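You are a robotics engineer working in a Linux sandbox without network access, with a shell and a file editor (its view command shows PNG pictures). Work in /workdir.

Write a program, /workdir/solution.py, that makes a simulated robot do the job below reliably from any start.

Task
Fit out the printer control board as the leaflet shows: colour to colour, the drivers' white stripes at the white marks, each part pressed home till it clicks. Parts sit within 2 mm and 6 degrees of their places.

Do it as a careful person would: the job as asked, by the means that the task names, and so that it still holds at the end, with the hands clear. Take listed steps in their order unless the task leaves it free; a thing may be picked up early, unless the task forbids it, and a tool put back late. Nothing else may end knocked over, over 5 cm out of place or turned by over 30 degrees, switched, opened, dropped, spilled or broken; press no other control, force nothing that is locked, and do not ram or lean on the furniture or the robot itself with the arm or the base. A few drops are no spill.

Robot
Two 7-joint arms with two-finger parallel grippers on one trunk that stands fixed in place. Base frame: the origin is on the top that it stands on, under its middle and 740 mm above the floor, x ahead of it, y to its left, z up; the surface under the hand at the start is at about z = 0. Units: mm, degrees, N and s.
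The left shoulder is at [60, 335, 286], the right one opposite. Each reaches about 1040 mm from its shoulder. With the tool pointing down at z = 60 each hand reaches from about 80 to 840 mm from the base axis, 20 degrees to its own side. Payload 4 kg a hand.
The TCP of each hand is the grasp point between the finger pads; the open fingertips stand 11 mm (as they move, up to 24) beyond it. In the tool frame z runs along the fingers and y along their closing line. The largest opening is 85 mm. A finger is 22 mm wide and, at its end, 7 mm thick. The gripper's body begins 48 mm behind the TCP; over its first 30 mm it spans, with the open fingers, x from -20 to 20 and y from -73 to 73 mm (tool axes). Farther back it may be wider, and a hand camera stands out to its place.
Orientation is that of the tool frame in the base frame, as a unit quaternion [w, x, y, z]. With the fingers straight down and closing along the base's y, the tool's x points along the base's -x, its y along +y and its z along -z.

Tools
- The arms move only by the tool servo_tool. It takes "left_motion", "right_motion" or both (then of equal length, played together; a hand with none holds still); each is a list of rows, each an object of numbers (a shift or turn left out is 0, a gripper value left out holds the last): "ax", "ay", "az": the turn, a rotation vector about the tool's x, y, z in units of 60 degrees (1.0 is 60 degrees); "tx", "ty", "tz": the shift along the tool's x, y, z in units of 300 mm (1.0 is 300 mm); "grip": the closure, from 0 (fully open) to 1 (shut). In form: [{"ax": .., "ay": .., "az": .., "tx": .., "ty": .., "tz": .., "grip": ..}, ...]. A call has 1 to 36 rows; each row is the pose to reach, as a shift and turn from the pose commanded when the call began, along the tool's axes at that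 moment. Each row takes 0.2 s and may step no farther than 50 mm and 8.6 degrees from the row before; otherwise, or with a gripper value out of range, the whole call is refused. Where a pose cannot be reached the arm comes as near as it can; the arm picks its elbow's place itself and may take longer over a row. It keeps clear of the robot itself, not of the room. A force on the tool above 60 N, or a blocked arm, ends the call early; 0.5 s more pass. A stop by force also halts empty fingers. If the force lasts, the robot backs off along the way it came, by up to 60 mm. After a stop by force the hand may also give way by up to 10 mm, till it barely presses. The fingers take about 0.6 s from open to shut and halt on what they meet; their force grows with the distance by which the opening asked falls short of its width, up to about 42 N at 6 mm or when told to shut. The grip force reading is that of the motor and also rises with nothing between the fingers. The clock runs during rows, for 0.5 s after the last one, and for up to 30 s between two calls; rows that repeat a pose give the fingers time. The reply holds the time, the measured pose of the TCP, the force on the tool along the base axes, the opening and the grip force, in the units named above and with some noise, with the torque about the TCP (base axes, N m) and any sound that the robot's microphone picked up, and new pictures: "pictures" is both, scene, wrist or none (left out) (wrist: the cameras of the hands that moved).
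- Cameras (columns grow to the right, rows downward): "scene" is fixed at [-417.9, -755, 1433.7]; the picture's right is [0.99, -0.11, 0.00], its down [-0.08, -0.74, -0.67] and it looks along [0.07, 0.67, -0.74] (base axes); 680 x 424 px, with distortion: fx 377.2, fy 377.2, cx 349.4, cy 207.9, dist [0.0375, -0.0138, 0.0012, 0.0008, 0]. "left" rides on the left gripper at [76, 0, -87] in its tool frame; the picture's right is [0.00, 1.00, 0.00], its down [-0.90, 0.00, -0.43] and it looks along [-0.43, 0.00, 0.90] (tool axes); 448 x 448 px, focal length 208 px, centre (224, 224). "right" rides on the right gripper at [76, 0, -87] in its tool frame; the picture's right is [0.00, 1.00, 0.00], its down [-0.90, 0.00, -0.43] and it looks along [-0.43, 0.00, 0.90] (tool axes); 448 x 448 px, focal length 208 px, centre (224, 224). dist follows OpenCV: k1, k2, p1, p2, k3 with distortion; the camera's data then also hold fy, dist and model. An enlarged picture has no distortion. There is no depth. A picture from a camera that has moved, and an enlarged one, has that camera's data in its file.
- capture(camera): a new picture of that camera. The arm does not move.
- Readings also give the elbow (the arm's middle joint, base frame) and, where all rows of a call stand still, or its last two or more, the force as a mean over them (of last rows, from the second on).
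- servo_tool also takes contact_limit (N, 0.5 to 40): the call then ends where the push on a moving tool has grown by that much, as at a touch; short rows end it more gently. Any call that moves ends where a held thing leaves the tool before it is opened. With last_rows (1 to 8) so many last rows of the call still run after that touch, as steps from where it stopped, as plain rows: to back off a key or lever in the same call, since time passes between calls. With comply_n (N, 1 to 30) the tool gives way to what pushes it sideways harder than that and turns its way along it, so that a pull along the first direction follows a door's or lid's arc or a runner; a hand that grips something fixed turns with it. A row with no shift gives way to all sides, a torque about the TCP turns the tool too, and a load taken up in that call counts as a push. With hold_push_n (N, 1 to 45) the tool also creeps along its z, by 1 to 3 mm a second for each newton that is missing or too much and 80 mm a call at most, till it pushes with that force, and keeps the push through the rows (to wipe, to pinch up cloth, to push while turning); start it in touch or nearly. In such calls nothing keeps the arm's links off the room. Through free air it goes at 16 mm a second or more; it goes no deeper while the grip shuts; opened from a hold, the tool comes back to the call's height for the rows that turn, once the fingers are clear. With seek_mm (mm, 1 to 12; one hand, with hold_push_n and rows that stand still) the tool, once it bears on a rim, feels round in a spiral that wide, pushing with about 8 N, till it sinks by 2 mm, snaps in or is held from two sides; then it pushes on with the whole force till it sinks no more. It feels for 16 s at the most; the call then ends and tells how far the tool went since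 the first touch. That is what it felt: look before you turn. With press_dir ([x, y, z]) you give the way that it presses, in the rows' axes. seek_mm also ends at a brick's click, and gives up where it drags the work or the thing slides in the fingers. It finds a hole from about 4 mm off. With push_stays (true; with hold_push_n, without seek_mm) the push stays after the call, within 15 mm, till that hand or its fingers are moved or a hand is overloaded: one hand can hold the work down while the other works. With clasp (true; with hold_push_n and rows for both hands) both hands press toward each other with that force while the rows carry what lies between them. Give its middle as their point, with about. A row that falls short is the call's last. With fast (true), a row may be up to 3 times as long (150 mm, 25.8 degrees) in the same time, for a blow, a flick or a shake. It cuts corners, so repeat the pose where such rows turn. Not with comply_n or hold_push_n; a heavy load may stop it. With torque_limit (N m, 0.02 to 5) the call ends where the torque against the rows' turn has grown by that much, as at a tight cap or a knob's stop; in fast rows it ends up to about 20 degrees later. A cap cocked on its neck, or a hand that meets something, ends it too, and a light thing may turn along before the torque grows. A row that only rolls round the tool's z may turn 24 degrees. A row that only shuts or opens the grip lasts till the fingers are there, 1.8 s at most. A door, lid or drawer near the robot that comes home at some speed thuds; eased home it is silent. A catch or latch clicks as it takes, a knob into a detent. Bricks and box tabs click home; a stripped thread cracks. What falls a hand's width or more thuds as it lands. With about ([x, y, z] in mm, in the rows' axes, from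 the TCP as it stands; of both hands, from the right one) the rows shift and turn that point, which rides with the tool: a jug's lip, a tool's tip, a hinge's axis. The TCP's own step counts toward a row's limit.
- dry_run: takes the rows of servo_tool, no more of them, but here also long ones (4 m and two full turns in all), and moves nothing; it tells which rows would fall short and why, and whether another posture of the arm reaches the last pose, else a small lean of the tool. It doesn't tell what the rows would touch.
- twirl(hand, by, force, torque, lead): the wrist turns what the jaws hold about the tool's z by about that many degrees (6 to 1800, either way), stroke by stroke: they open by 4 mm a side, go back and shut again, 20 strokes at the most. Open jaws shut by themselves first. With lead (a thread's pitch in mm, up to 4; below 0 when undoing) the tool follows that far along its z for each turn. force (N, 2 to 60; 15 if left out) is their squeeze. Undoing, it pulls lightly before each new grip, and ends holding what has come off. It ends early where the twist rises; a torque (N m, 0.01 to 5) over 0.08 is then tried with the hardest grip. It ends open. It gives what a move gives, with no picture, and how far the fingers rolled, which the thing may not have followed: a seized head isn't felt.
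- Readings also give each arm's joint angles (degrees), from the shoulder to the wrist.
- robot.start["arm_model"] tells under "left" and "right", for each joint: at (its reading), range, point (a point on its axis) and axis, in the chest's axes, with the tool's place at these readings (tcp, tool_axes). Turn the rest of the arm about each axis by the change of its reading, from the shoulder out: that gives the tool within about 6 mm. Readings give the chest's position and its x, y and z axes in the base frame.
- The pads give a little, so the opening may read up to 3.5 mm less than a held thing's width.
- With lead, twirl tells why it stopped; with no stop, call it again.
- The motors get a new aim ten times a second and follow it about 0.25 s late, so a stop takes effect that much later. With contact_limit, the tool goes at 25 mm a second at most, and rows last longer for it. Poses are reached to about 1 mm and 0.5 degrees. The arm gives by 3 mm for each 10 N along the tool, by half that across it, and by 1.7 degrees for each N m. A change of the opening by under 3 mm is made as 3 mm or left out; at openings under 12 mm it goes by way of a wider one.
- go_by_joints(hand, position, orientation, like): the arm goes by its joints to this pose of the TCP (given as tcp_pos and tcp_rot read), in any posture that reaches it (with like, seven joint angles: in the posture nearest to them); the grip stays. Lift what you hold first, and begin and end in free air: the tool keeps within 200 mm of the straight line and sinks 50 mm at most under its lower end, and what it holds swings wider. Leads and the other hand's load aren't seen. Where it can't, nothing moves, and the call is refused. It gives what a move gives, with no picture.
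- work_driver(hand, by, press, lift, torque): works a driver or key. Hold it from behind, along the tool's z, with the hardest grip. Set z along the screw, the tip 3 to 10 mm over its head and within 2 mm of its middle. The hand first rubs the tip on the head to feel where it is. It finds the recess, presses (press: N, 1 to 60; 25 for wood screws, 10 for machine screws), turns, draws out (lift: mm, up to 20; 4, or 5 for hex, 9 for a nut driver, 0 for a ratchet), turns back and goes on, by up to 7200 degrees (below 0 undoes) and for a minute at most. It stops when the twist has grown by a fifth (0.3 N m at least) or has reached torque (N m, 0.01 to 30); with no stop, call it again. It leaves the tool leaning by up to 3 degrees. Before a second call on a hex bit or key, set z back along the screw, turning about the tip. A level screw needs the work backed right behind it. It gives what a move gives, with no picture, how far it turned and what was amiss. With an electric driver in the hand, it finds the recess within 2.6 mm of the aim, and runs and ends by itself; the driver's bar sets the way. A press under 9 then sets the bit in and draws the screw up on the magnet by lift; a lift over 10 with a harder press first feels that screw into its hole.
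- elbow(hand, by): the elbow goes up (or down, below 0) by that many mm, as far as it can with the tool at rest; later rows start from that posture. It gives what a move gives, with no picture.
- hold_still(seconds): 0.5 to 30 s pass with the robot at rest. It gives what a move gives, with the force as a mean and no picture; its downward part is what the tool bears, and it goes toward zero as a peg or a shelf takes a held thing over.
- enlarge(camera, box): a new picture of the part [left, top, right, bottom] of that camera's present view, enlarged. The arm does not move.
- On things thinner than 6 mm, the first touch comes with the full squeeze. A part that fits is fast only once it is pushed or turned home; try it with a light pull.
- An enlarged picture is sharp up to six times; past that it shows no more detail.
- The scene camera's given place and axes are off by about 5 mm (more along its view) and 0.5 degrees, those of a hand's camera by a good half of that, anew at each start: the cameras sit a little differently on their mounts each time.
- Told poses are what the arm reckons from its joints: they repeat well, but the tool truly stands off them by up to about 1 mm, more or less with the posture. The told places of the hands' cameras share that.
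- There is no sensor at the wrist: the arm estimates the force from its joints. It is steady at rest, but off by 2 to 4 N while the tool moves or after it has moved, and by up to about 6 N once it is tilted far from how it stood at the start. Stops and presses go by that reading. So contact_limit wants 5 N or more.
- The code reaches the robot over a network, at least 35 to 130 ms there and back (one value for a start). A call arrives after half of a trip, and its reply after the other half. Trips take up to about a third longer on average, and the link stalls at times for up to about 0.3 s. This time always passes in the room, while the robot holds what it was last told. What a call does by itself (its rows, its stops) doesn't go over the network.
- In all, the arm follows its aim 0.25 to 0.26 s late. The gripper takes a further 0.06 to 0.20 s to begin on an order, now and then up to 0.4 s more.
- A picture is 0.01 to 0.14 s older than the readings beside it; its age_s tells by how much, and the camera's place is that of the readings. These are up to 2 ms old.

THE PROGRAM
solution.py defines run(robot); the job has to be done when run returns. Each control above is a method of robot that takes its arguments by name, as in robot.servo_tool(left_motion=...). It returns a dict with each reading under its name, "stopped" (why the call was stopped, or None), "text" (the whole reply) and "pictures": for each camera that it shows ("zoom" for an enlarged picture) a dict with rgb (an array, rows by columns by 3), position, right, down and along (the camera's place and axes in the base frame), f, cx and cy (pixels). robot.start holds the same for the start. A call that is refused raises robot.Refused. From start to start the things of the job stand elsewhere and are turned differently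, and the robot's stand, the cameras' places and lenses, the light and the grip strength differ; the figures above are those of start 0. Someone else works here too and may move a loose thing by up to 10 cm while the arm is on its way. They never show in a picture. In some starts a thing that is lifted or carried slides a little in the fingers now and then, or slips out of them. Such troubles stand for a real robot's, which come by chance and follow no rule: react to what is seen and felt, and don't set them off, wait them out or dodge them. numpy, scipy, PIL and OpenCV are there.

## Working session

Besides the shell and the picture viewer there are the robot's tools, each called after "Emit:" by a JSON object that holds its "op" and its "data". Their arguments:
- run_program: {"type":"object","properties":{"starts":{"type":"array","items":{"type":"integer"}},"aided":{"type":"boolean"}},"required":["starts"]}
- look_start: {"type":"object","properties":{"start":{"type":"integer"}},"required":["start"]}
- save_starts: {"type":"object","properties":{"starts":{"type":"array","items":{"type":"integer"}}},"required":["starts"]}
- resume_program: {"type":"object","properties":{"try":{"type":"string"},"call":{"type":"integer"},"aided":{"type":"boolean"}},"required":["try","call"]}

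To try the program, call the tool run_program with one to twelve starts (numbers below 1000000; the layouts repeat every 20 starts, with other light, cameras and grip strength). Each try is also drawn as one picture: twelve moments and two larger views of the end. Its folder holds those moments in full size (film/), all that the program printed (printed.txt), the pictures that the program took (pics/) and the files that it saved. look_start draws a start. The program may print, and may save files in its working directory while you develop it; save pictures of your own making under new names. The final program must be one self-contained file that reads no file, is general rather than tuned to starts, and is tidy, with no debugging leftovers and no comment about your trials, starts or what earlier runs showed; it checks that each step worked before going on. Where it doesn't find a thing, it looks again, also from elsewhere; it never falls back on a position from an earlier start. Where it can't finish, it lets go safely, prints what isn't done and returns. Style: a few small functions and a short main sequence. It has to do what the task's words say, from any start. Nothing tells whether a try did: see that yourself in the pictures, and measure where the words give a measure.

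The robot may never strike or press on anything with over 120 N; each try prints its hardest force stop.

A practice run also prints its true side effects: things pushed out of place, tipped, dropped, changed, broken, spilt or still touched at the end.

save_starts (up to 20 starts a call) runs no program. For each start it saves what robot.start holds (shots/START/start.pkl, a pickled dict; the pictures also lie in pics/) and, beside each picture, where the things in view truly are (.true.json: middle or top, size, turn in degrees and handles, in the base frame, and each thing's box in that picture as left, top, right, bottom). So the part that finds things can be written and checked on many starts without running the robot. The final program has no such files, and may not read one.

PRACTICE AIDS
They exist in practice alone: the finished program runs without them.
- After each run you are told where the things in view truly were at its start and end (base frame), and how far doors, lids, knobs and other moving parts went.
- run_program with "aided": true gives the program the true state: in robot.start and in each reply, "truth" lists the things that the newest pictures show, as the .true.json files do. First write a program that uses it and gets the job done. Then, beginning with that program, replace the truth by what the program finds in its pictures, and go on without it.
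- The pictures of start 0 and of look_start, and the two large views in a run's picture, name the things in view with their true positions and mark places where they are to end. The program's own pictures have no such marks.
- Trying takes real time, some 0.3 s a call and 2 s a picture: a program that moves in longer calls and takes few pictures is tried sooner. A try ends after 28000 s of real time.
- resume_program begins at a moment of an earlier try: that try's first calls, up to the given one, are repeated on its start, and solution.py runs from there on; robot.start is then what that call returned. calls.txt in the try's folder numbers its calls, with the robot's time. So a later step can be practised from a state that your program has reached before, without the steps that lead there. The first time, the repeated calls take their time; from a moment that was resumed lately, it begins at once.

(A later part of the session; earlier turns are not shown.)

```bash
cd /workdir; cat src/e_arm.py
```

```text
# ---------------------------------------------------------------- arms

DOWN = pose(turn=(0, 180, 0))
MOUNT = pose((76.35, 0, -87), (0, -25.5, 0)) @ pose(turn=(0, 0, 90))
TABLE_CLEAR = 68


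class Setback(Exception):
    """A step did not work; the caller looks again and retries."""


def tool_pose(at, yaw, lean=(0, 0, 0)):
    """The tool pointing down, leaned (about y: above 0 lifts the camera), then turned about the vertical."""
    return pose(at, (0, 0, yaw)) @ pose(turn=lean) @ DOWN


def yaw_of(T):
    """The turn of tool poses about the vertical."""
    return np.degrees(np.arctan2(-T[..., 1, 0] - T[..., 0, 1], T[..., 1, 1] - T[..., 0, 0]))


def lean_of(T):
    return np.degrees(np.arccos(np.clip(-T[..., 2, 2], -1, 1)))


def tip_length(width):
    """How far the fingertips stand beyond the TCP."""
    return np.interp(width, [0, 12, 17, 25, 34, 51, 68, 85], [24.1, 24.5, 24.4, 24, 23.2, 20.8, 16.8, 11])


def hand_boxes(width):
    """The hand as boxes in the tool frame; the first four are the fingers."""
    t, w = tip_length(width), width / 2
    boxes = []
    for s in (-1, 1):
        boxes += [[(-11, s * w, t - 38), (11, s * (w + 7), t)], [(-8, s * (w + 7), t - 44), (8, s * (w + 14), t - 6)]]
    for s in (-1, 1):
        boxes += [[(-16, s * w, t - 58), (16, s * (w + 28), t - 39)], [(-19, s * w / 2, t - 76), (19, s * (w + 42), t - 58)]]
    boxes += [[(-20, -73, -110), (20, 73, -48)], [(-55, -40, -150), (40, 40, -86)], [(40, -16, -130), (102, 16, -83)],
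              [(40, -46, -185), (85, 46, -135)], [(-48, -48, -360), (48, 48, -150)]]
    return np.sort(np.array(boxes, float), axis=1)


def clearance(boxes, T, bodies, shifts=np.zeros((1, 3))):
    """For each shift of the boxes at pose T, their least gap (below 0: overlap) to the bodies, up to 10 mm."""
    least = np.full(len(shifts), 10.0)
    mid, half = boxes.mean(1), (boxes[:, 1] - boxes[:, 0]) / 2
    for others, B in bodies:
        rel = inv(B) @ T
        A = rel[:3, :3].T
        crossed = (A[:, None, [1, 2, 0]] * np.eye(3)[:, [2, 0, 1]] - A[:, None, [2, 0, 1]] * np.eye(3)[:, [1, 2, 0]]).reshape(9, 3)
        axes = unit(np.vstack([np.eye(3), A, crossed[np.linalg.norm(crossed, axis=1) > 0.05]])).T
        apart = (apply(rel, mid) @ axes)[:, None] - others.mean(1) @ axes
        span = (half @ np.abs(A @ axes))[:, None] + (others[:, 1] - others[:, 0]) / 2 @ np.abs(axes)
        moves = shifts @ B[:3, :3] @ axes
        near = (np.abs(apart) - span - np.abs(moves).max(0)).max(2) < 10
        if near.any():
            least = np.minimum(least, (np.abs(apart[near] + moves[:, None]) - span[near]).max(2).min(1))
    return least


def between(stations, step, turn):
    """Poses along stations given as (x, y, z, yaw, lean vector), at most step and turn apart."""
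    poses = []
    for a, b in zip(stations, stations[1:]):
        d = b - a
        count = int(np.ceil(max(np.linalg.norm(d[:3]) / step, np.linalg.norm(d[3:]) / turn, 1e-6)))
        poses += [tool_pose(s[:3], s[3], s[4:]) for s in a + d * np.arange(1, count + 1)[:, None] / count]
    return poses


def station(T):
    return np.r_[T[:3, 3], yaw_of(T), turn_of(pose(turn=(0, 0, -yaw_of(T))) @ T @ DOWN)]


class Arm:
    """One arm with its hand and camera."""

    def __init__(self, robot, side, scenery):
        self.robot, self.side, self.scenery = robot, side, scenery
        start = robot.start
        points = np.array(start["arm_model"][side]["point"]) + start["chest position"]
        self.shoulder = points[1]
        self.upper, self.fore = np.linalg.norm(points[3] - points[1]), np.linalg.norm(points[5] - points[3])
        self.hand = np.linalg.norm(np.array(start["arm_model"][side]["tcp"]) + start["chest position"] - points[5])
        self.mirror = 1 if start["arm_model"][side]["axis"][0][2] > 0 else -1
        self.columns = [(self.shoulder[:2], 190), (self.shoulder[:2] * [1, -1], 190), (np.array(start["chest position"][:2]), 130)]
        self.grasp = self.held = None  # what the hand holds, and its pose in the tool's frame
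        self.parked = False
        self.clicks = 0  # parts heard to snap in, less those heard to pop out
        self.read(start)
        self.aim = self.home = self.tool
        self.mount = MOUNT
        self.lens = start["pictures"][side]
        self.white = table_white(self.lens["rgb"])

    def read(self, reply):
        w, x, y, z = reply[self.side + "_tcp_rot"]
        self.tool = pose(reply[self.side + "_tcp_pos"], Rotation.from_quat([x, y, z, w]).as_rotvec(degrees=True))
        self.width = reply[self.side + "_grip_width"]
        self.force = np.array(reply[self.side + "_wrist_force"])
        self.joints = np.array(reply[self.side + "_joint angles"])
        self.elbow = np.array(reply[self.side + "_elbow"])
        self.reply = reply
        self.clicks += sum(1 if sound == "snap" else -1 for sound in re.findall(r"snap|\bpop", str(reply.get("heard", ""))))

    def rows(self, poses):
        rows, last = [], np.zeros(3)
        for T in poses:
            step = inv(self.aim) @ T
            turn = turn_of(step)
            turn = min((turn, turn - 360 * unit(turn)), key=lambda option: np.linalg.norm(option - last))
            rows.append(dict(zip(("tx", "ty", "tz", "ax", "ay", "az"), map(float, np.r_[step[:3, 3] / 300, turn / 60]))))
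            last = turn
        return rows

    def send(self, poses, opening=None, **options):
        rows = self.rows(poses)
        if opening is not None:
            rows = [dict(row, grip=float(np.clip(1 - opening / 85, 0, 1))) for row in rows]
        self.read(self.robot.servo_tool(**{self.side + "_motion": rows}, **options))
        self.aim = self.tool if self.reply["stopped"] else poses[-1]

    def play(self, poses, opening=None, **options):
        """Run the tool through these poses in free air; True if nothing stopped it."""
        for i in range(0, len(poses), 20):
            length = gap(self.aim, poses[i:i + 20][-1])[0]
            self.send(poses[i:i + 20], opening, **options)
            distance, angle = gap(self.aim, self.tool)
            error = np.r_[(self.tool - self.aim)[:3, 3], turn_of(self.tool @ inv(self.aim))]
            self.aim = nudged(self.aim, error if distance > 1 or angle > 1 else error / 4, self.aim[:3, 3])
            if self.reply["stopped"] or distance > 3 + 0.012 * length or angle > 2:
                return False
        return True

    def move(self, T, step=40.0, settle=0, **options):
        """Go straight to a pose near by."""
        a, b = station(self.aim), station(T)
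        b[3] = a[3] + wrap(b[3] - a[3])
        return self.play(between([a, b], step, 8) + [T] * settle, **options)

    def grip(self, opening):
        self.send([self.aim], opening)

    def check_hold(self):
        if self.width < self.grasp.width - 6:
            part, self.grasp = self.grasp.part, None
            part.lose(self.tool[:3, 3])
            raise Setback(f"the {part.name} slipped out")

    def boxes(self):
        """The hand and what it holds."""
        if not self.grasp:
            return hand_boxes(self.width)
        points = apply(self.held, corners(self.grasp.part.shape.boxes))
        return np.concatenate([hand_boxes(self.grasp.width), [[points.min(0), points.max(0)]]])

    def wrist(self, T):
        """From the shoulder to the wrist."""
        return T[..., :3, 3] - self.hand * T[..., :3, 2] - self.shoulder

    def highest_elbow(self, T):
        d, ahead = np.linalg.norm(self.wrist(T), axis=-1, keepdims=True), unit(self.wrist(T))
        along = (d * d + self.upper ** 2 - self.fore ** 2) / (2 * d)
        return along * ahead + np.sqrt(np.maximum(self.upper ** 2 - along ** 2, 0)) * unit(UP - ahead[..., 2:] * ahead)

    def strain(self, T):
        """0 where the arm reaches these poses with ease, 1 and more where it cannot."""
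        d = np.linalg.norm(self.wrist(T), axis=-1)
        bend = np.degrees(np.arccos(np.clip((unit(self.wrist(T) - self.highest_elbow(T)) * T[..., :3, 2]).sum(-1), -1, 1)))
        crowding = [room - np.linalg.norm(T[..., :2, :] @ point - column, axis=-1) for column, room in self.columns
                    for point in ((0, 0, 0, 1), (0, 0, -150, 1), (0, 0, -300, 1), (60, 0, -110, 1))]
        return np.max([0 * d, (300 - d) / 45, (d - 660) / 55, (bend - 90) / 22, np.max(crowding, axis=0) / 60], axis=0)

    def winding(self, T):
        """The tool's yaw from the arm's own heading; the last joint allows about 0 to 360 degrees of it."""
        return (yaw_of(T) - np.degrees(np.arctan2(self.wrist(T)[..., 1], self.wrist(T)[..., 0]))) % 360

    def awkwardness(self, T):
        lean, strain = lean_of(T), self.strain(T)
        cost = (lean / 50) ** 2 + 1.5 * strain + np.maximum(0, np.abs(self.winding(T) - 180) - 140) / 80
        return np.where((lean > 63) | (strain > 1), np.inf, cost)

    def shortfall(self, poses):
        """Why the arm could not run through these poses, or None."""
        return self.robot.dry_run(**{self.side + "_motion": self.rows(poses[:36])}).get(self.side + " hand would fall short")

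    def reaches(self, T):
        why = self.shortfall([T])
        return not why or "another posture of the arm reaches" in why

    def over(self, T, extra=0):
        """The pose T, raised till the hand and its load are higher than all on the trays and the board."""
        return shifted(T, max(0, TABLE_CLEAR + extra - apply(T, corners(self.boxes()))[:, 2].min()) * UP)

    def routes(self, T, bodies):
        """Ways to T that rise over the things on the table, cross and come down."""
        a, b = station(self.aim), station(T)
        short = wrap(b[3] - a[3])
        wound = self.mirror * self.joints[6] - wrap(self.winding(self.aim) + short - self.winding(T))
        turns = sorted((short, short - np.sign(short) * 360), key=lambda turn: max(abs(wound + turn), 172))
        for extra, upright, turn in itertools.product((0, 70, 150), (False, True), turns):
            b[3] = a[3] + turn
            a2, b2 = a.copy(), b.copy()
            a2[2], b2[2] = self.over(self.aim, extra)[2, 3], self.over(T, extra)[2, 3]
            a3, b3 = (s * [1, 1, 1, 1, 0, 0, 0] for s in (a2, b2))
            cross = [a2, a3, b3, b2] if upright else [a2, b2]
            if all(clearance(self.boxes(), P, bodies)[0] > 8 for P in between(cross, 40, 15)):
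                yield [a] + cross + [b.copy()]

    def travel(self, T, bodies, opening=None):
        """Go to T without touching the bodies, from a posture with the elbow well up."""
        if self.parked or (self.elbow - self.shoulder - self.highest_elbow(self.tool))[2] < -110:
            self.change_posture(T)
        for fresh in (False, True):
            for stations in itertools.islice(self.routes(T, bodies), 8):
                if not self.shortfall(between(stations, 150, 35)):
                    if self.play(between(stations, 42, 8) + [T], opening=opening) and (gap(T, self.tool)[0] < 1 or self.move(T)):
                        return
                    raise Setback(f"the {self.side} arm was stopped on its way")
            if not fresh:
                self.change_posture(T)
        raise Setback(f"the {self.side} arm finds no way")

    def heading(self, T):
        x, y, _ = T[:3, 3] - self.shoulder
        return np.degrees(np.arctan2(y, x))

    def swing(self, heading, distance, height, winding):
        """High over the table, go by the joints into the plain elbow-up posture; True if that worked."""
        self.move(shifted(self.aim, (0, 0, max(0, 230 - self.aim[2, 3]))))
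        goal = tool_pose(apply(pose((*self.shoulder[:2], 0), (0, 0, heading)), (distance, 0, height)), heading + winding)
        like = [self.mirror * heading, 20, 0, 95, 0, 65, self.mirror * np.clip(winding - 180, -170, 170)]
        x, y, z, w = Rotation.from_matrix(goal[:3, :3]).as_quat().tolist()
        try:
            self.read(self.robot.go_by_joints(hand=self.side, position=goal[:3, 3].tolist(), orientation=[w, x, y, z],
                                              like=np.array(like).tolist()))
        except self.robot.Refused:
            return False
        self.aim, self.parked = self.tool, False
        return not self.reply["stopped"]

    def change_posture(self, T):
        self.swing(self.heading(T), np.clip(np.linalg.norm((T[:3, 3] - self.shoulder)[:2]), 330, 480), 260, self.winding(T))

    def park(self, bodies):
        """Wait high up near the own shoulder, a little outward of where the hand stood at the start."""
        heading = self.heading(self.home) + 40 * np.sign(self.shoulder[1])
        at = apply(pose((*self.shoulder[:2], 0), (0, 0, heading)), (250, 0, 450))
        if np.linalg.norm(at - self.tool[:3, 3]) > 20 and not self.swing(heading, 250, 450, 180):
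            self.travel(tool_pose(at, heading + 180), bodies)
        self.parked = True

    def viewpoint(self, target, distance, yaw, lean=0, above=10):
        """The tool pose that shows the target from that distance, so many degrees above the picture's middle."""
        T = tool_pose((0, 0, 0), yaw, (0, lean, 0))
        a = np.radians(above)
        return shifted(T, target - apply(T @ self.mount, distance * np.array([0, -np.sin(a), np.cos(a)])))

    def view(self, picture):
        """A view from the present pose; the picture's axes tell the tool's turn more finely than the readings."""
        axes = Rotation.from_matrix(np.array([picture[k] for k in ("right", "down", "along")]).T).as_matrix()
        self.tool = self.tool.copy()
        self.tool[:3, :3] = axes @ MOUNT[:3, :3].T
        return View(picture, self.tool @ self.mount, self.white, [(self.boxes()[:9], self.tool)] + self.scenery)

    def wide(self):
        return self.view(self.robot.capture(camera=self.side)["pictures"][self.side])

    def zoom(self, target, radius):
        """An enlarged picture of a ball around the target."""
        x, y, z = apply(inv(self.tool @ self.mount), target)
        size = np.array(np.shape(self.lens["rgb"])[1::-1])
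        half = np.clip(self.lens["f"] * radius * np.linalg.norm([x, y, z]) / z ** 2, size[0] / 12, size.min() / 2.05)
        u, v = np.clip(self.lens["f"] * np.array([x, y]) / z + [self.lens["cx"], self.lens["cy"]], half, size - half)
        box = [float(b) for b in (u - half, v - half, u + half, v + half)]
        return self.view(self.robot.enlarge(camera=self.side, box=box)["pictures"]["zoom"])
```

```bash
cd /workdir; cat src/f_grasp.py
```

```text
# ---------------------------------------------------------------- choosing a grasp

# the ways in which a hand can face a part: the part's axis along which it closes, and the tool's turn in the part's frame
AXES, FACINGS = map(np.array, zip(*[(axis, pose(turn=np.eye(3)[axis] * angle) @ tool_pose((0, 0, 0), flip + 90 * (axis == 0)))
                                    for axis, angle, flip in itertools.product((0, 1), range(0, 360, 5), (0, 180))]))


class Grasp:
    """How an arm holds a part (G: the tool in the part's frame) from a start pose to a goal: its seat, or a place to rest."""

    def __init__(self, arm, part, facing, start, goal, final, bodies):
        """Choose where the pads lie on the part, so that they hold much of it and touch nothing else."""
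        self.arm, self.part, self.facing, self.start, self.goal, self.final = arm, part, facing, start, goal, final
        self.axis, R = AXES[facing], FACINGS[facing]
        self.width = np.ptp(part.body[:, self.axis])
        self.spare = max(0, part.travel - 3.5) * final  # the fingers may have to let go so much too early
        spots, worth = pad_spots(part, facing)

        def gaps(T, margin):
            return clearance(hand_sweep(self.width, self.width + 2 * margin), T @ R, bodies, spots @ T[:3, :3].T)

        options, near_goal = [], gaps(shifted(goal, self.spare * UP), 2.5)
        worth = worth + 0.15 * ((gaps(goal, 2.5) if self.spare else near_goal) > 0.4)
        for margin, price in ((5, 0), (2, 0.15)):
            at_start = gaps(start, margin)
            total = worth - price + 0.04 * (np.minimum(at_start, 2.5) + np.minimum(near_goal, 2.5))
            total[np.minimum(at_start, near_goal) < 0.2] = -np.inf
            options.append((total.max(), np.argmax(total), margin, at_start[np.argmax(total)]))
        total, k, margin, room = max(options)
        self.G, self.opening, self.touch = shifted(R, spots[k]), self.width + 2 * margin, room < 1
        self.cost = 3 * (1.35 - total)


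@functools.lru_cache(maxsize=300)
def pad_spots(part, facing):
    """Places of the TCP in the part's frame, and from 0 to 1 how well the pads hold the part from each."""
    axis, R, middle = AXES[facing], FACINGS[facing][:3, :3], part.body.mean(0)
    size = np.ptp(part.body, axis=0)
    face = np.insert(np.mgrid[-11:12:2, -11:12:2].reshape(2, -1).T / 24, axis, 0, axis=1) * size
    x, _, z = (face @ R).T
    pad_end, area = tip_length(size[axis]) - 1.5, size.prod() / size[axis]
    u, v = np.mgrid[-14:14.1:1, pad_end - z.min() - 15:pad_end - z.min():0.4].reshape(2, -1)
    held = area * (np.clip(11 - np.abs(x + u[:, None]), 0, 1) * np.clip(pad_end + 0.3 - z - v[:, None], 0, 1)).mean(1)
    enough = held > min(8, area / 3)
    return (middle - np.c_[u, 0 * u, v] @ R.T)[enough], (np.sqrt(np.minimum(held / min(area, 120), 1)) - 0.012 * np.abs(u))[enough]


def hand_sweep(width, opening):
    """The room that the hand takes between two openings, with a margin round all but the fingers."""
    a, b = hand_boxes(width), hand_boxes(opening)
    boxes = np.stack([np.minimum(a[:, 0], b[:, 0]), np.maximum(a[:, 1], b[:, 1])], 1)
    boxes[4:] += [[-3], [3]]
    return boxes


def camera_slant(T):
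    """How far from straight down the hand's camera looks at the fingertips."""
    return np.degrees(np.arccos(np.clip(-T[..., 2, :3] @ unit((0, 0, 22) - MOUNT[:3, 3]), -1, 1)))


def grasp_options(arms, part, start, goals, purpose, floor=0):
    """(least cost, effort, arm, facing, goal, final) for all ways that suit the arms, the most promising first."""
    options, tools = [], shifted(FACINGS, part.body.mean(0)) @ pose((0, 0, -20))
    for arm in arms:
        effort = arm.awkwardness(start @ tools) + 0.2 * arm.parked + np.where(np.isin(AXES, part.axes), 0.4 * (AXES != part.axes[0]), np.inf)
        effort += part.failures_like(arm, start @ tools) + 5 * (purpose == "holder")
        for goal in goals:
            both = effort + arm.awkwardness(goal @ tools) + (purpose != "rest") * (np.maximum(0, camera_slant(goal @ tools) - 36) / 25) ** 2
            options += [((both + floor)[k], both[k], arm, k, goal, purpose == "seat") for k in np.flatnonzero(both + floor < np.inf)]
    return sorted(options, key=lambda option: option[0])


def ways_on(bench, part, start, floor=0):
    """The options from this pose to the seat and, dearer, into a holder that sets the part upright."""
    holders = [T for T in bench.holders(part) if start[2, 2] < 0.9
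               and clearance(part.shape.boxes, shifted(T, (part.travel + 2) * UP), bench.bodies(part))[0] > 1]
    options = grasp_options(bench.arms, part, start, bench.seats(part), "seat", floor)
    return sorted(options + grasp_options(bench.arms, part, start, holders, "holder", floor), key=lambda option: option[0])


def best_grasp(options, part, start, bodies, limit=np.inf):
    """The cheapest grasp that costs less than the limit, or None."""
    best = None
    for least, effort, arm, facing, goal, final in options:
        if least >= limit:
            break
        grasp = Grasp(arm, part, facing, start, goal, final, bodies)
        grasp.cost += effort
        if grasp.cost < limit:
            best, limit = grasp, grasp.cost
    return best


def least_costs(part, T, bodies):
    """For each facing, what a grasp costs at the least for the part's lying there."""
    usable = (lean_of(T @ FACINGS) < 63) & np.isin(AXES, part.axes)
    return np.array([Grasp(None, part, k, T, T, False, bodies).cost - 0.1 if usable[k] else np.inf for k in range(len(AXES))])


def room_at(bodies, points, floor):
    """How far each point lies from the nearest corner of what stands higher than the floor."""
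    taken = np.vstack([apply(T, corners(boxes)) for boxes, T in bodies])
    return KDTree(taken[taken[:, 2] > floor, :2]).query(points[:, :2])[0]


def free_spots(bench, part):
    """On each tray, two places that lie far from all else."""
    spots = []
    for _, T in bench.trays:
        grid = apply(T, [(x, y, 8) for x in range(-65, 66, 10) for y in range(-90, 91, 10)])
        room = room_at(bench.bodies(part) + bench.barred, grid, 9)
        for _ in range(2):
            spots.append(grid[np.argmax(np.minimum(room, 45) - 0.05 * np.linalg.norm(grid - T[:3, 3], axis=1))])
            room[np.linalg.norm(grid - spots[-1], axis=1) < 80] = 0
    return spots


def resting_places(bench, part):
    """Poses in which the part would lie firm and free on a tray, each with its least costs."""
    bodies, spots = bench.bodies(part), free_spots(bench, part)
    for rest in part.rests:
        points = apply(rest @ pose(-part.middle), corners(part.shape.boxes))
        low = points[:, 2].min()
        if np.ptp(points[points[:, 2] < low + 0.2, :2], axis=0).min() > 2.9:
            lying = pose(-low * UP) @ rest @ pose(-part.middle)
            floor = least_costs(part, lying, [TABLE])
            for spot, yaw in itertools.product(spots, range(0, 360, 30)):
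                if clearance(part.shape.boxes, pose(spot + 3 * UP, (0, 0, yaw)) @ lying, bodies)[0] > 2.5:
                    yield pose(spot, (0, 0, yaw)) @ lying, floor


def plan(bench, part):
    """The best grasp, if any: straight to the seat, or else to a resting place from which the part is easier to fit."""
    bodies = bench.bodies(part)
    best = best_grasp(ways_on(bench, part, part.T), part, part.T, bodies)
    limit = best.cost - 1.5 if best and not part.doubtful else np.inf
    if limit < 2:
        return best
    here, legs = least_costs(part, part.T, bodies), []
    for T, floor in resting_places(bench, part):
        there, onward = grasp_options(bench.arms, part, part.T, [T], "rest", np.maximum(here, floor)), ways_on(bench, part, T, floor)
        unsolved = 14 - 2 * T[2, 2]
        legs += [(there, onward, onward[0][0] if onward else unsolved, unsolved, T)] if there else []
    for there, onward, least, unsolved, T in sorted(legs, key=lambda leg: leg[0][0][0] + leg[2])[:40]:
        first = best_grasp(there, part, part.T, bodies, limit - least)
        second = first and best_grasp(onward, part, T, bodies, limit - first.cost)
        if first and first.cost + (second.cost if second else unsolved) < limit:
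            best, limit = first, first.cost + (second.cost if second else unsolved)
    return best


def fingertip_poses(point):
    """Tool poses, upright or leaning, that set the lowest of the shut fingertips on this point."""
    for yaw, lean in itertools.product(range(0, 360, 30), (0, -15, 15, -30, 30)):
        yield tool_pose(point, yaw, (0, lean, 0)) @ pose((11 * np.sign(lean), 0, -tip_length(0)))


def presses(bench, part):
    """(arm, tool pose in the board's frame) for pressing on the part in its seat, the handiest first."""
    def effort(option):
        arm, T = option[0], bench.board @ option[1]
        cramped = clearance(hand_boxes(0), T, bench.bodies(part))[0] < 1.5
        return arm.awkwardness(T) + part.failures_like(arm, T) + arm.parked + lean_of(T) / 8 + gap(T, arm.tool)[1] / 200 + 9 * cramped

    return sorted(itertools.product(bench.arms, fingertip_poses(apply(part.seat, part.top * UP))), key=effort)


def drags(bench, part):
    """(arm, tool pose on top of the part, shift) for straight, free ways to more room, the best first."""
    bodies, heights = bench.bodies(part), apply(part.T, corners(part.shape.boxes))[:, 2]
    middle, options = apply(part.T, part.body.mean(0)), []
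    hands = [(arm.awkwardness(T), arm, T) for arm in bench.arms for T in fingertip_poses((*middle[:2], heights.max()))]
    for heading in range(0, 360, 15):
        ahead = apply(pose(turn=(0, 0, heading)), (1, 0, 0))
        steps = np.arange(4, 73, 4)[:, None] * ahead
        free = clearance(part.shape.boxes, shifted(part.T, UP), bodies, steps) > 0
        borne = clearance(np.zeros((1, 2, 3)), pose((*middle[:2], heights.min() - 2)), bodies, steps + 12 * ahead) < 0
        room = np.minimum(room_at(bodies, middle + steps, heights.min() + 1), 35) * np.cumprod(free & borne)
        k = np.argmax(room)
        options += [(effort + offset / 6 + k / 30 - room[k] / 8, arm, shifted(T, offset * ahead), steps[:k + 1])
                    for effort, arm, T in hands for offset in (0, 3, 6) if room[k] and effort < np.inf]
    for _, arm, T, steps in sorted(options, key=lambda option: option[0])[:2000]:
        if arm.strain(shifted(T, steps[-1])) < 1 and clearance(hand_boxes(0), T, bodies, np.vstack([0 * UP, steps])).min() > 1:
            yield arm, T, steps[-1]
```

```bash
cd /workdir; cat src/h_work.py
```

```text
# ---------------------------------------------------------------- handling the parts

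FIRM_PUSH, HARD_PUSH = 28, 53  # N: with the part in the fingers; with the fingertips on top of it


def look_down(bench, arm, point, yaw, radius, opening):
    """An enlarged picture of a point from close above it, with the hand turned to this yaw if it can be."""
    T = arm.over(tool_pose(point, yaw))
    bench.make_room(arm)
    if arm.awkwardness(T) < np.inf and clearance(hand_boxes(opening), T, bench.bodies())[0] > 8 and arm.reaches(T):
        bench.go(arm, T, opening)
    else:
        bench.go_look(arm, point, 175, (-15, 0, 15))
    return arm.zoom(point, radius)


def locate(bench, part, T, view, span):
    """The part's pose in this view, near T and at that height, and how well its edges match."""
    view = bench.blocked(view, part)
    far = search(part.shape, T, view, span, np.arange(-2, 3) * 35 / part.radius)
    far = shifted(far, view.on_plane(view.project(apply(far, part.middle)), apply(T, part.middle)[2]) - apply(far, part.middle))
    fits = [fit(part.shape, start, [view], (2, 2, 0.05, 0.05, 0.05, 4)) for start in (T, far)]
    return max(((found, edge_match(part.shape, found, [view])) for found in fits), key=lambda found: found[1])


def wrong_way_round(bench, part, T, view):
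    return bench.likeness(part, T @ part.twin, view) > bench.likeness(part, T, view) + 0.04


def confirm(bench, grasp):
    """Look at the part once more with the hand that is to take it, and set the grasp by that picture."""
    arm, part = grasp.arm, grasp.part
    view = look_down(bench, arm, part.centre(), yaw_of(part.T @ grasp.G), part.radius + 22, grasp.opening)
    T, match = locate(bench, part, part.T, view, 8)
    if match < 0.35 or bench.likeness(part, T, view) < 0.42:
        part.lose(part.centre())
        raise Setback(f"the {part.name} is not where it was")
    if wrong_way_round(bench, part, T, view):
        part.T = T @ part.twin
        raise Setback(f"the {part.name} lies the other way round")
    part.T = T
    track_trays(bench, view)
    grasp = Grasp(arm, part, grasp.facing, T, grasp.goal, grasp.final, bench.bodies(part))
    if grasp.cost == np.inf:
        raise Setback(f"the fingers have no room at the {part.name}")
    return grasp


def lower(arm, T, beyond=0):
    """Go down to T, or so far beyond it, till something is touched; gives the height left over T."""
    for limit in (6, 9):
        if (arm.aim - T)[2, 3] > 9:
            arm.move(shifted(T, 7 * UP), step=5, contact_limit=limit + 3)
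        if (arm.aim - T)[2, 3] < 9:
            arm.move(shifted(T, -beyond * UP), step=1.5, settle=1, contact_limit=limit)
        if (arm.tool - T)[2, 3] < 1.5 or limit == 9:
            return (arm.tool - T)[2, 3]
        arm.move(shifted(arm.aim, 3 * UP))


def rise(arm):
    arm.move(shifted(arm.aim, 12 * UP), step=6)
    arm.move(arm.over(arm.aim), step=20)


def pick(bench, grasp):
    """Take the part and lift it clear."""
    arm, part, T = grasp.arm, grasp.part, grasp.start @ grasp.G
    bench.go(arm, arm.over(T), grasp.opening)
    if abs(arm.width - grasp.opening) > 1.5:
        arm.grip(grasp.opening)
    height = lower(arm, T, 2 * grasp.touch)
    if height < 1.5:
        if grasp.touch or arm.reply["stopped"]:
            arm.move(shifted(arm.aim, ((T - arm.aim)[2, 3] + max(height + 1.2, 0.3)) * UP), settle=1)
        arm.grip(0)
        if -4 < arm.width - grasp.width < 1.5:
            arm.grasp, arm.held = grasp, inv(shifted(T, (arm.tool - T)[2, 3] * UP)) @ grasp.start
            part.T = None
            return rise(arm)
        arm.grip(grasp.opening)
    rise(arm)
    raise Setback(f"the fingers missed the {part.name}")


def release(arm):
    """Ease off the push, open the fingers a little and rise."""
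    grasp, arm.grasp = arm.grasp, None
    arm.move(shifted(arm.tool, -0.8 * UP), step=2, settle=1)
    arm.grip(grasp.width + 5)
    rise(arm)


def set_down(bench, arm, T):
    """Lay the held part down at this pose and let go."""
    part = arm.grasp.part
    bench.go(arm, arm.over(T @ inv(arm.held)))
    if any(gap(T, holder)[0] < 8 for holder in bench.holders(part)):
        T = aim_at_holder(bench, arm, T)
    height = lower(arm, T @ inv(arm.held), 3)
    arm.check_hold()
    if height > 4:
        bench.barred.append((part.shape.boxes, arm.tool @ arm.held))
        rise(arm)
        raise Setback(f"something is in the way of the {part.name}")
    part.T, part.last_seen = T, apply(T, part.middle)
    if part.doubtful:
        part.lose(part.last_seen)
    release(arm)


def aim_at_holder(bench, arm, T):
    """Bring the held part close over the holder near T; gives its pose in there."""
    part = arm.grasp.part
    for height in (part.travel + 12, part.travel + 2):
        arm.check_hold()
        view = arm.zoom(T[:3, 3] + (arm.tool @ arm.held - T)[:3, 3] / 2, 55)
        track_held(arm, view)
        track_trays(bench, view)
        T = min(bench.holders(part), key=lambda holder: sum(gap(T, holder)))
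        lower(arm, shifted(T, height * UP) @ inv(arm.held))
    return T


def track_held(arm, view):
    """Measure the part in the fingers; it is taken to have slid only where the picture clearly says so."""
    part = arm.grasp.part
    ray, across = unit(apply(arm.tool @ arm.held, part.middle) - view.T[:3, 3]), arm.tool[:3, 1]
    axes = np.linalg.qr(np.c_[across, ray, np.cross(across, ray)])[0]

    def best(slides):
        """Of the slides (out of the fingers, round the pads, unlikeliness) the one that matches best, refined."""
        poses = [(arm.tool @ pose((0, 0, out), (0, turn, 0)) @ arm.held, price) for out, turn, price in slides]
        poses.sort(key=lambda tried: tried[1] - edge_match(part.shape, tried[0], [view]))
        poses = [(fit(part.shape, T, [view], (0.5, 0.3, 1, 2, 0.7, 0.7), axes=axes, reaches=(3, 2, 2)), price) for T, price in poses[:3]]
        return max(((edge_match(part.shape, T, [view]) - price, inv(arm.tool) @ T) for T, price in poses), key=lambda found: found[0])

    match, held = max(best([(0, 0, 0)]), best([(out, 0, 0.1) for out in np.arange(-3, 9.1, 0.33)]), key=lambda found: found[0])
    if match > 0.2 and (held - arm.held)[2, 3] > 1.6:
        held = best([(out, turn, (out - 3) ** 2 / 50 + turn ** 2 / 300) for out in range(1, 8) for turn in range(-8, 9)])[1]
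    if match > 0.2:
        arm.held = held


def hang_lower(arm, by):
    """The held part was felt to hang so much lower than believed; of such poses take the one that suits a picture."""
    part, ahead = arm.grasp.part, unit(np.cross(arm.tool[:3, 1], UP))
    T = arm.tool @ pose((0, 0, -by / arm.tool[2, 2])) @ arm.held
    view = arm.zoom(apply(T, part.middle), max(48, 1.2 * part.radius))
    x = max(np.arange(-4, 4.1, 0.25), key=lambda x: edge_match(part.shape, shifted(T, x * ahead), [view]) - abs(x) / 40)
    arm.held = inv(arm.tool) @ shifted(T, x * ahead)


def take_aim(bench, arm, span):
    """Measure the held part and the board in one picture; True if the board is about where it was."""
    part = arm.grasp.part
    arm.check_hold()
    view = arm.zoom((apply(arm.tool @ arm.held, part.middle) + apply(bench.board @ part.seat, part.middle)) / 2, max(48, 1.2 * part.radius))
    track_held(arm, view)
    return track_board(bench, view, span)


def push(bench, arm, rest, limit, depth):
    """Press straight down, yielding sideways, till the part clicks, the force is reached or the tool has sunk so deep."""
    floor = arm.tool[2, 3] - depth
    for _ in range(40):
        force = arm.force - rest
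        if bench.clicked() or force[2] > limit or arm.tool[2, 3] < floor:
            return
        arm.send([shifted(arm.aim, (*np.clip(0.2 * force[:2], -1, 1), -np.clip((limit - force[2]) / 4, 1, 2.5)))] * 2)
        if arm.reply["stopped"]:
            return


def hover(bench, arm, seat):
    """Bring the held part over its seat (given in the board's frame), wherever the board now stands."""
    for _ in range(4):
        if arm.awkwardness(bench.board @ seat @ inv(arm.held)) == np.inf:
            break
        bench.go(arm, arm.over(bench.board @ seat @ inv(arm.held)))
        if not take_aim(bench, arm, 8):
            look_for_board(bench, arm, [bench.board[:3, 3]] * 3)
        elif gap(arm.tool, arm.over(bench.board @ seat @ inv(arm.held)))[0] < 12:
            return
    raise Setback(f"the {arm.grasp.part.name} cannot be brought to its place")


def insert(bench, arm, seat):
    """Set the held part into its seat and push it in."""
    grasp, part = arm.grasp, arm.grasp.part

    def at(height):
        return shifted(bench.board @ seat, height * UP) @ inv(arm.held)

    hover(bench, arm, seat)
    for tries, (x, y) in enumerate(((0, 0), (0, 0), (0.9, 0), (-0.9, 0), (0, 0.9), (0, -0.9))):
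        if clearance(hand_sweep(grasp.width, grasp.width + 4), at(grasp.spare + 1.5), bench.bodies(part))[0] < 0:
            raise Setback(f"the fingers have no room at the place of the {part.name}")
        if lower(arm, at(part.travel + 4)) > 1.5:
            arm.move(shifted(arm.aim, 4 * UP))
        if not take_aim(bench, arm, 2.5):
            hover(bench, arm, seat)
            lower(arm, at(part.travel + 4))
        offset = np.r_[unit(arm.tool[:2, 1]) @ [[y, -x], [x, y]], 0]
        arm.move(shifted(at(part.travel + 2), offset), settle=1, contact_limit=10)
        rest = arm.force
        arm.move(shifted(at(-1.5), offset), step=1.5, contact_limit=7)
        push(bench, arm, rest, 11 + 3 * tries, part.travel + 3)
        arm.check_hold()
        height = (arm.tool - at(0))[2, 3]
        if height < max(part.travel, 3):
            push(bench, arm, rest, FIRM_PUSH, max(height, 0) + 1)
            height = (arm.tool - at(0))[2, 3]
        if bench.clicked() or -4 < height < (part.travel - 2.2 if part.travel else 3):
            part.inserted, part.proud = True, max(1.5, height)
            return release(arm)
        if height < 0:
            break
        arm.move(at(height + 4), step=4)
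        if height > part.travel + 1.2:
            hang_lower(arm, min(height - max(part.travel, 1.5), 6))
    rise(arm)
    raise Setback(f"the {part.name} does not go in")


def check_seat(bench, arm, part, yaw):
    """Look whether the part stands in its place, the right way round; if not, it counts as loose again."""
    part.proud *= not bench.clicked()
    view = look_down(bench, arm, apply(bench.board @ part.seat, part.middle), yaw, part.radius + 30, 0)
    if not track_board(bench, view, 4):
        look_for_board(bench, arm, [bench.board[:3, 3]] * 3)
        raise Setback("the control board has moved")
    seat = bench.part_pose(part)
    T, match = (seat, 1) if bench.clicked() else locate(bench, part, seat, view, 3)
    distance, angle = gap(T, seat)
    if match < 0.3:
        part.lose(seat[:3, 3])
    elif wrong_way_round(bench, part, T, view):
        part.inserted, part.T = False, T @ part.twin
    elif distance > 2.5 + 0.4 * part.proud or angle > 6:
        part.unseat(T)
    if not part.inserted:
        raise Setback(f"the {part.name} is not in its place")


def press_home(bench, part):
    """Press on the part with the shut fingertips till it clicks."""
    arm, on_top = presses(bench, part)[0]
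    part.failures.append((arm, bench.board @ on_top))
    check_seat(bench, arm, part, yaw_of(bench.board @ on_top))
    T = bench.board @ on_top
    bench.go(arm, arm.over(T), 0)
    rest = arm.force
    if lower(arm, shifted(T, (part.proud + 3) * UP), part.proud + 5) < 1.5:
        push(bench, arm, rest, HARD_PUSH, part.proud + 5)
    part.proud = np.clip((arm.tool - T)[2, 3], 0, part.travel + 2)
    arm.move(shifted(T, 15 * UP), step=6)
    rise(arm)


def carry(bench, grasp):
    """Take the part and bring it to the grasp's goal; where that fails, lay it back."""
    arm, part, seat = grasp.arm, grasp.part, inv(bench.board) @ grasp.goal
    part.failures.append((arm, grasp.start @ grasp.G))
    bench.make_room(arm)
    if not (arm.reaches(grasp.start @ grasp.G) and arm.reaches(grasp.goal @ grasp.G)):
        raise Setback(f"the {arm.side} arm does not reach the {part.name}")
    grasp = confirm(bench, grasp)
    try:
        pick(bench, grasp)
        insert(bench, arm, seat) if grasp.final else set_down(bench, arm, grasp.goal)
        part.failures.pop()
    finally:
        let_go(bench, arm)


def let_go(bench, arm):
    """Whatever the hand still holds goes back to where it was taken."""
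    for _ in range(3):
        with contextlib.suppress(Setback, bench.robot.Refused):
            if arm.grasp:
                arm.check_hold()
                arm.grasp.part.doubtful = True
                set_down(bench, arm, arm.grasp.start)
    if arm.grasp:
        lower(arm, shifted(arm.aim, -arm.aim[2, 3] * UP))
        arm.grasp.part.lose(arm.tool[:3, 3])
        release(arm)


def drag_clear(bench, part):
    """Where the fingers have no room round a part, draw it under the shut fingertips to where it lies freer."""
    for arm, T, way in drags(bench, part):
        if arm.reaches(T):
            bench.go(arm, arm.over(T), 0)
            if lower(arm, T, 3) < 3:
                arm.move(shifted(arm.aim, way), step=3, hold_push_n=5, press_dir=(-T[2, :3]).tolist())
            part.lose(part.centre() + way)
            return rise(arm)
    raise Setback(f"there is no way to take the {part.name}")


def advance(bench, part):
    """Take the part one step further, from wherever it now is."""
    arm = next((arm for arm in bench.arms if not arm.parked), bench.arms[0])
    if not part.inserted:
        if part.T is None:
            find_part(bench, part)
        grasp = plan(bench, part)
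        part.stuck += not grasp
        if grasp:
            carry(bench, grasp)
        elif part.stuck % 2:
            part.lose(part.centre())
        else:
            drag_clear(bench, part)
    elif bench.clicked():
        check_seat(bench, arm, part, yaw_of(arm.tool))
        part.done = True
    else:
        press_home(bench, part)
        part.presses += 1
        if not bench.clicked() and part.presses % 2 == 0:
            part.unseat(shifted(bench.board @ part.seat, part.proud * UP))


def fit_part(bench, part):
    for _ in range(20):
        with contextlib.suppress(Setback, bench.robot.Refused):
            advance(bench, part)
        if part.done:
            return
        if part.vain_searches == 4:
            break
    raise Setback(f"the {part.name} could not be fitted")


def persist(bench, tries, step, *arguments):
    """Run a step, again after each setback."""
    for left in reversed(range(tries)):
        try:
            return step(bench, *arguments)
        except Setback:
            if not left:
                raise


def run(robot):
    bench = Bench(robot)
    try:
        survey(bench)
        for part in bench.parts:
            fit_part(bench, part)
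    except (Setback, robot.Refused) as setback:
        print(f"Stopped: {setback}. Not fitted:", ", ".join(part.name for part in bench.parts if not part.done))
    for arm in bench.arms:
        try:
            arm.park(bench.bodies())
        except (Setback, robot.Refused):
            rise(arm)
```

```bash
cd /workdir; pkill -f t_moved.py; cat src/g_bench.py; cat dev/t_moved.py; cat build.sh
```

```text
# ---------------------------------------------------------------- what stands on the bench

TABLE = (np.array([[(-1500, -1500, -400), (1500, 1500, 0.0)]]), np.eye(4))
SURROUNDS = 190  # how far round a place one look searches


class Bench:
    """The arms and all that is known of the things around them."""

    def __init__(self, robot):
        self.robot = robot
        self.board, self.trays, self.scenery = None, [], []
        self.looked, self.barred = [], []  # tool poses of past looks; bodies where nothing could be laid down
        self.arms = [Arm(robot, side, self.scenery) for side in ("left", "right")]
        self.parts = leaflet_parts()

    def part_pose(self, part):
        for arm in self.arms:
            if arm.grasp and arm.grasp.part is part:
                return arm.tool @ arm.held
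        return shifted(self.board @ part.seat, part.proud * UP) if part.inserted else part.T

    def missing(self):
        return [part for part in self.parts if self.part_pose(part) is None]

    def clicked(self):
        """Is one part more fast on the board than the finished ones?"""
        return sum(arm.clicks for arm in self.arms) > sum(part.done for part in self.parts)

    def seats(self, part):
        return [self.board @ part.seat @ turn for turn in part.turns]

    def holders(self, part):
        """The poses of a fuse in the holders of its tray."""
        return [T @ pose((x, y, HOLDER - part.travel)) @ turn for shape, T in self.trays for x, y in FUSE_HOLDERS for turn in part.turns
                if shape is TRAYS[1] and part.kind == "fuse"]

    def bodies(self, without=None):
        things = [(part.shape.boxes, self.part_pose(part)) for part in self.parts if part is not without]
        things += [(BOARD.boxes, self.board)] + [(shape.boxes, T) for shape, T in self.trays]
        return [TABLE] + self.scenery + [(boxes, T) for boxes, T in things if T is not None]

    def make_room(self, arm):
        self.arms[arm is self.arms[0]].park(self.bodies())

    def go(self, arm, T, opening=None):
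        self.make_room(arm)
        arm.travel(T, self.bodies(arm.grasp and arm.grasp.part), None if arm.grasp else opening)

    def go_look(self, arm, target, distance, leans, unlike=(), above=10):
        """Take the camera to look at a target, from a side unlike that of the given tool poses."""
        def merit(T):
            return min([gap(T, other)[1] for other in unlike] + [110]) / 25 - arm.awkwardness(T) - gap(T, arm.tool)[1] / 300

        self.make_room(arm)
        poses = [arm.viewpoint(target, distance, yaw, lean, above) for yaw in range(0, 360, 15) for lean in leans]
        poses = (T for T in sorted(poses, key=merit, reverse=True)
                 if merit(T) > -np.inf and clearance(hand_boxes(85), T, self.bodies())[0] > 9)
        for T in itertools.islice(poses, 12):
            if arm.reaches(T):
                return self.go(arm, T, 85)
        raise Setback(f"the {arm.side} arm finds no place to look from")

    def nearer_arm(self, point):
        return min(self.arms, key=lambda arm: abs(np.linalg.norm((point - arm.shoulder)[:2]) - 380))

    def blocked(self, view, without=None):
        """The view, knowing what stands in the way of a part (or, with none, of the board)."""
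        skipped = [TABLE[0]] + [BOARD.boxes] * (without is None)
        view.blockers = [body for body in self.bodies(without) if not any(body[0] is boxes for boxes in skipped)]
        return view

    def mask(self, view, part):
        """Two layers: the part's colour, and the pixels that count since no other known thing explains them."""
        known = view.paint(BOARD, self.board, colour=part.colour)
        for other in self.parts:
            T = self.part_pose(other)
            if other is not part and T is not None and view.pixel_size(T[:3, 3]) * view.f > other.radius:
                known |= view.paint(other.shape, T, colour="any")
        counts = view.clear * (1 - cv2.dilate(known, np.ones((5, 5))))
        return np.dstack([view.mask(part.colour) * counts, counts]).astype(np.float32)

    def likeness(self, part, T, view):
        return likeness(part, T, [view], [self.mask(view, part)])


def level(T, z=0):
    """The pose set upright at the height z."""
    return pose((*T[:2, 3], z), (0, 0, yaw_of(T @ DOWN)))


def look_for_board(bench, arm, places, rough=False):
    """Find the board afresh: from where the hand is, else from high over these places."""
    for place in [None] + places:
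        if place is not None:
            bench.go_look(arm, place, 400, (0, -15), [arm.tool])
        score, B = spot_board(arm.wide())
        if score > 0.25:
            bench.board = B
            if rough or sight_board(bench, arm, 20, np.arange(-6, 6.1, 1.5), (0,))[1] > 0.45:
                return
    raise Setback("the control board is not to be seen")


def sight_board(bench, arm, span, turns, depths):
    """Measure the whole board in one picture; gives its pose in the camera's frame and how well it matched."""
    view = bench.blocked(arm.zoom(apply(bench.board, (0, 0, PCB)), 100))
    B = search(BOARD, bench.board, view, span, turns, depths=depths)
    B = fit(BOARD, B, [view], (5, 5, 5, 2, 2, 2), reaches=(4, 3, 2, 2, 2))
    match = edge_match(BOARD, B, [view])
    if match > 0.45:
        bench.board = level(B)
    return inv(view.T) @ B, match


def track_board(bench, view, span):
    """Correct the board's pose by what this view shows of it; True if it matches."""
    B = fit(BOARD, search(BOARD, bench.board, bench.blocked(view), span), [view], (2, 2, 0.7, 0.05, 0.05, 0.5), level(bench.board))
    found = edge_match(BOARD, B, [view]) > 0.3
    if found:
        bench.board = B
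    return found


def track_trays(bench, view):
    """Correct the trays' poses by what this view shows of them."""
    for i, (shape, T) in enumerate(bench.trays):
        view.blockers = [body for body in bench.blocked(view).blockers if body[0] is not shape.boxes]
        if len(view.outline(shape, T)[0]) < 30:
            continue
        near, far = (fit(shape, start, [view], (spread, spread, 0.05, 0.02, 0.02, 0.4), T, reaches=(7, 5, 3, 2))
                     for start, spread in ((T, 1.5), (search(shape, T, view, 7), 5)))
        found = far if edge_match(shape, far, [view]) > edge_match(shape, near, [view]) + 0.1 else near
        if edge_match(shape, found, [view]) > 0.3:
            bench.trays[i] = shape, found


def hand_eye(sightings, board):
    """The camera's mount and the board's pose that agree best with the board as seen from several tool poses."""
    marks = np.array([(x, y, 20) for x in (-50, 50) for y in (-50, 50)])

    def solution(x):
        return MOUNT @ pose(x[:3], x[3:6]), board @ pose(x[6:9], x[9:])

    def misses(x):
        mount, B = solution(x)
        seen = [apply(tool @ mount @ T, marks) - apply(B, marks) for tool, T in sightings]
        return np.r_[np.ravel(seen) / 0.5, x[:3] / [3, 3, 8], x[3:6] / 0.4, x[8] / 0.1, x[9:11] / 0.1]

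    mount, board = solution(least_squares(misses, np.zeros(12), loss="soft_l1").x)
    return mount, level(board)


def calibrate(bench, arm):
    """Find how the camera sits on the hand; gives wide views taken on the way."""
    sightings, views, misses = [], [], 0
    while len(sightings) < 5:
        centre, distance = apply(bench.board, (0, 0, PCB)), (320, 320, 210, 210, 170)[len(sightings)]
        bench.go_look(arm, centre, distance, (-15, 0, 15), bench.looked[-3:])
        bench.looked.append(arm.tool)
        span, turns = (8, (0,)) if sightings else (20, np.arange(-6, 6.1, 1.5))
        seen, match = sight_board(bench, arm, span, turns, np.arange(-18, 19, 4.5))
        if match > 0.45:
            sightings.append((arm.tool, seen))
            views += [(arm.tool, arm.wide())] if distance > 200 else []
        elif misses < 6:
            look_for_board(bench, arm, [centre], rough=True)
            sightings, misses = [], misses + 1
        else:
            raise Setback("the control board cannot be measured")
    arm.mount, bench.board = hand_eye(sightings, bench.board)
    for tool, view in views:
        view.T = tool @ arm.mount
    return [view for _, view in views]


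def survey(bench):
    """Find the board, calibrate both hands on it, and find the leaflet and the trays."""
    first = [arm.view(arm.lens) for arm in bench.arms]
    score, bench.board = max((spot_board(view) for view in first), key=lambda found: found[0])
    if score < 0.3:
        between_hands = sum(arm.home[:3, 3] for arm in bench.arms) * [0.4, 0.4, 0]
        bench.board = None
        look_for_board(bench, bench.nearer_arm(between_hands), [between_hands + (0, y, 0) for y in (0, 0, 150, -150)], rough=True)
    views = [view for arm in bench.arms for view in persist(bench, 4, calibrate, arm)]
    for arm, view in zip(bench.arms, first):
        view.T = view.T @ inv(MOUNT) @ arm.mount
    for _ in range(4):
        leaflet = spot_leaflet(first + views, bench.board[:3, 3])
        bench.trays = tell_trays(*spot_trays(first + views, bench.board[:3, 3]))
        if leaflet and len(bench.trays) == 2:
            break
        arm = bench.nearer_arm(bench.board[:3, 3])
        bench.go_look(arm, bench.board[:3, 3], 450, (-15, 0, 15), [arm.tool])
        views.append(arm.wide())
    bench.scenery += [leaflet] if leaflet else []
    for _ in range(2):
        if bench.missing():
            identify(bench, [persist(bench, 3, look_around, apply(T, (0, 0, 12))) for _, T in bench.trays])


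def look_around(bench, centre):
    """Look at a place from two sides, and closely at all unexplained colour; gives the place and the views by side."""
    arm, stations = bench.nearer_arm(centre), []
    for _ in range(2):
        bench.go_look(arm, centre, 270, (-20,), bench.looked[-2:], above=16)
        bench.looked.append(arm.tool)
        wide = arm.wide()
        forget_moved(bench, wide, centre)
        wide.blockers = []
        stations.append([wide] + close_ups(bench, arm, wide, centre))
    renew_trays(bench, [views[0] for views in stations], centre)
    return centre, stations


def renew_trays(bench, views, centre):
    """Take a tray to have moved where these views show it clearly better at another place near by."""
    for found, (i, (shape, old)) in itertools.product(spot_trays(views, centre)[0], enumerate(bench.trays)):
        T = min((found, found @ pose(turn=(0, 0, 180))), key=lambda T: gap(T, old)[1])
        if gap(T, old)[0] < 150 and edge_match(shape, T, views) > max(0.4, edge_match(shape, old, views) + 0.2):
            bench.trays[i] = shape, T


def forget_moved(bench, view, centre):
    for part in bench.parts:
        if part.T is not None and np.linalg.norm(part.centre() - centre) < SURROUNDS and bench.blocked(view, part).shows(
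                apply(part.T, part.body)).all():
            cover = Glimpse(view, bench.mask(view, part), part.centre(), part.radius).overlap(part.shape, part.T)[8:13, 8:13].max()
            if cover < 0.2 and edge_match(part.shape, search(part.shape, part.T, view, 4), [view]) < 0.45:
                part.lose(part.centre())


def close_ups(bench, arm, wide, centre):
    zooms = []
    for part in {part.colour: part for part in bench.missing()}.values():
        radius = max(24, 1.3 * part.radius)
        blurred = cv2.GaussianBlur(bench.mask(wide, part)[..., 0], (0, 0), radius / 6 / wide.pixel_size(centre))
        points = wide.on_plane(cv2.connectedComponentsWithStats((blurred > 0.13).astype(np.uint8))[3][1:], 14)
        for point in points[wide.shows(points) & (np.linalg.norm(points - centre, axis=1) < SURROUNDS)][:8]:
            if not any(frames(zoom, point, radius) and zoom.pixel_size(point) < radius / 70 for zoom in zooms):
                zooms.append(arm.zoom(point, radius))
    return zooms


def frames(view, point, radius):
    return view.inside(view.project(point), radius / view.pixel_size(point))


def sightings_of(bench, part, turns, centre, stations):
    """(score, pose, part, views) for each spot of the part's colour that one look shows."""
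    masks = {view: bench.mask(view, part) for views in stations for view in views}
    floors = [TABLE, (BOARD.boxes[:2], bench.board)] + [(shape.boxes[:1], T) for shape, T in bench.trays]
    for spot in colour_spots([[(v, masks[v][..., 0].copy()) for v in views] for views in stations], centre, SURROUNDS, part.radius):
        views = [min((v for v in views if frames(v, spot, part.radius)), key=lambda v: v.pixel_size(spot), default=views[0])
                 for views in stations]
        yield *recognise(part, spot, views, [masks[view] for view in views], turns, floors), part, views


def identify(bench, looks):
    """Try each missing part at each spot of its colour, first as it would rest, then at any turn; the best matches win."""
    for turns, enough in ((resting_turns, 0.6), (any_turns, 0.54)):
        found = [seen for part in bench.missing() for look in looks for seen in sightings_of(bench, part, turns(part), *look)]
        for score, T, part, views in sorted(found, key=lambda seen: -seen[0]):
            if score > enough and part.T is None and all(
                    np.linalg.norm(apply(T, part.middle) - other.centre()) > 9 for other in bench.parts if other.T is not None):
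                part.T = laid_down(bench, part, T, views)


def laid_down(bench, part, T, views):
    """The pose set square on its face and on the level that carries it, where it is near to that."""
    centre, face = apply(T, part.middle), np.round(T[2, :3])
    if np.abs(face).sum() != 1 or face @ T[2, :3] < np.cos(np.radians(6)):
        return T
    T = nudged(T, np.r_[0, 0, 0, np.degrees(np.cross(T[:3, :3] @ face, UP))], centre)
    holders = [apply(B, box.mean(0)) for shape, B in bench.trays if shape is TRAYS[1] for box in shape.boxes[1:]]
    in_holder = any(np.linalg.norm((holder - centre)[:2]) < 3 for holder in holders)
    drop = np.array([HOLDER - part.travel] if in_holder else [0, 8, PCB]) - apply(T, corners(part.shape.boxes))[:, 2].min()
    if np.abs(drop).min() > 2.5:
        return T
    return fit(part.shape, shifted(T, min(drop, key=abs) * UP), views, (2, 2, 0.02, 0.02, 0.02, 3))


def find_part(bench, part):
    """Look where the part was last, then at the trays and the board, then round about."""
    places = [] if part.last_seen is None else [part.last_seen]
    places += [apply(T, (0, 0, 12)) for T in [T for _, T in bench.trays] + [bench.board]]
    around = [places[0] + (x, y, 0) for x, y in ((0, 200), (0, -200), (-100, 0))]
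    for place in places[:1] + places + around:
        try:
            identify(bench, [look_around(bench, place)])
        except Setback:
            continue
        if part.T is not None:
            return
    part.vain_searches += 1
    raise Setback(f"the {part.name} is not to be seen")
exec(open('dev/top.py').read().split("if __name__")[0])
cv2.setNumThreads(1)
def show(g): return f"{g.arm.side[0]}{'F' if g.final else 'h' if abs(g.goal[2,3]-10)<.1 and g.part.kind=='fuse' else 'r'}{g.cost:.1f}"
for a in sys.argv[1:]:
    s,dx,dy=map(int,a.split(','))
    f=[f for f in sorted(glob.glob('runs/02*/state_00.pkl')) if int(f.split('_start')[1].split('/')[0])%20==s and '022_start12' not in f and '022_start15' not in f] or ['runs/022_start15/state_00.pkl']
    b,_=ld(f[-1]); b.board=shifted(b.board,(dx,dy,0)); out=[]
    free=clearance(BOARD.boxes[:1],b.board,[(sh.boxes[:1],T) for sh,T in b.trays]+b.scenery)[0]
    for p in b.parts:
        o=[]
        if p.T is None: out.append('?'); p.inserted=p.done=True; continue
        for _ in range(4):
            g=plan(b,p); o.append(show(g) if g else 'NONE')
            if not g or g.final: break
            p.T=g.goal
        else: o.append('LOOP')
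        arm,T=presses(b,p)[0]
        if arm.awkwardness(b.board@T)==np.inf: o.append('NOPRESS')
        p.T=None; p.inserted=p.done=True; out.append('>'.join(o))
    print(a,b.board[:2,3].round(),'free %.0f'%free,' '.join(out),flush=True)
#!/bin/sh
cd /workdir && cat src/[a-z]_*.py "$@" > solution.py && python3 -m py_compile solution.py && rm -rf __pycache__
```

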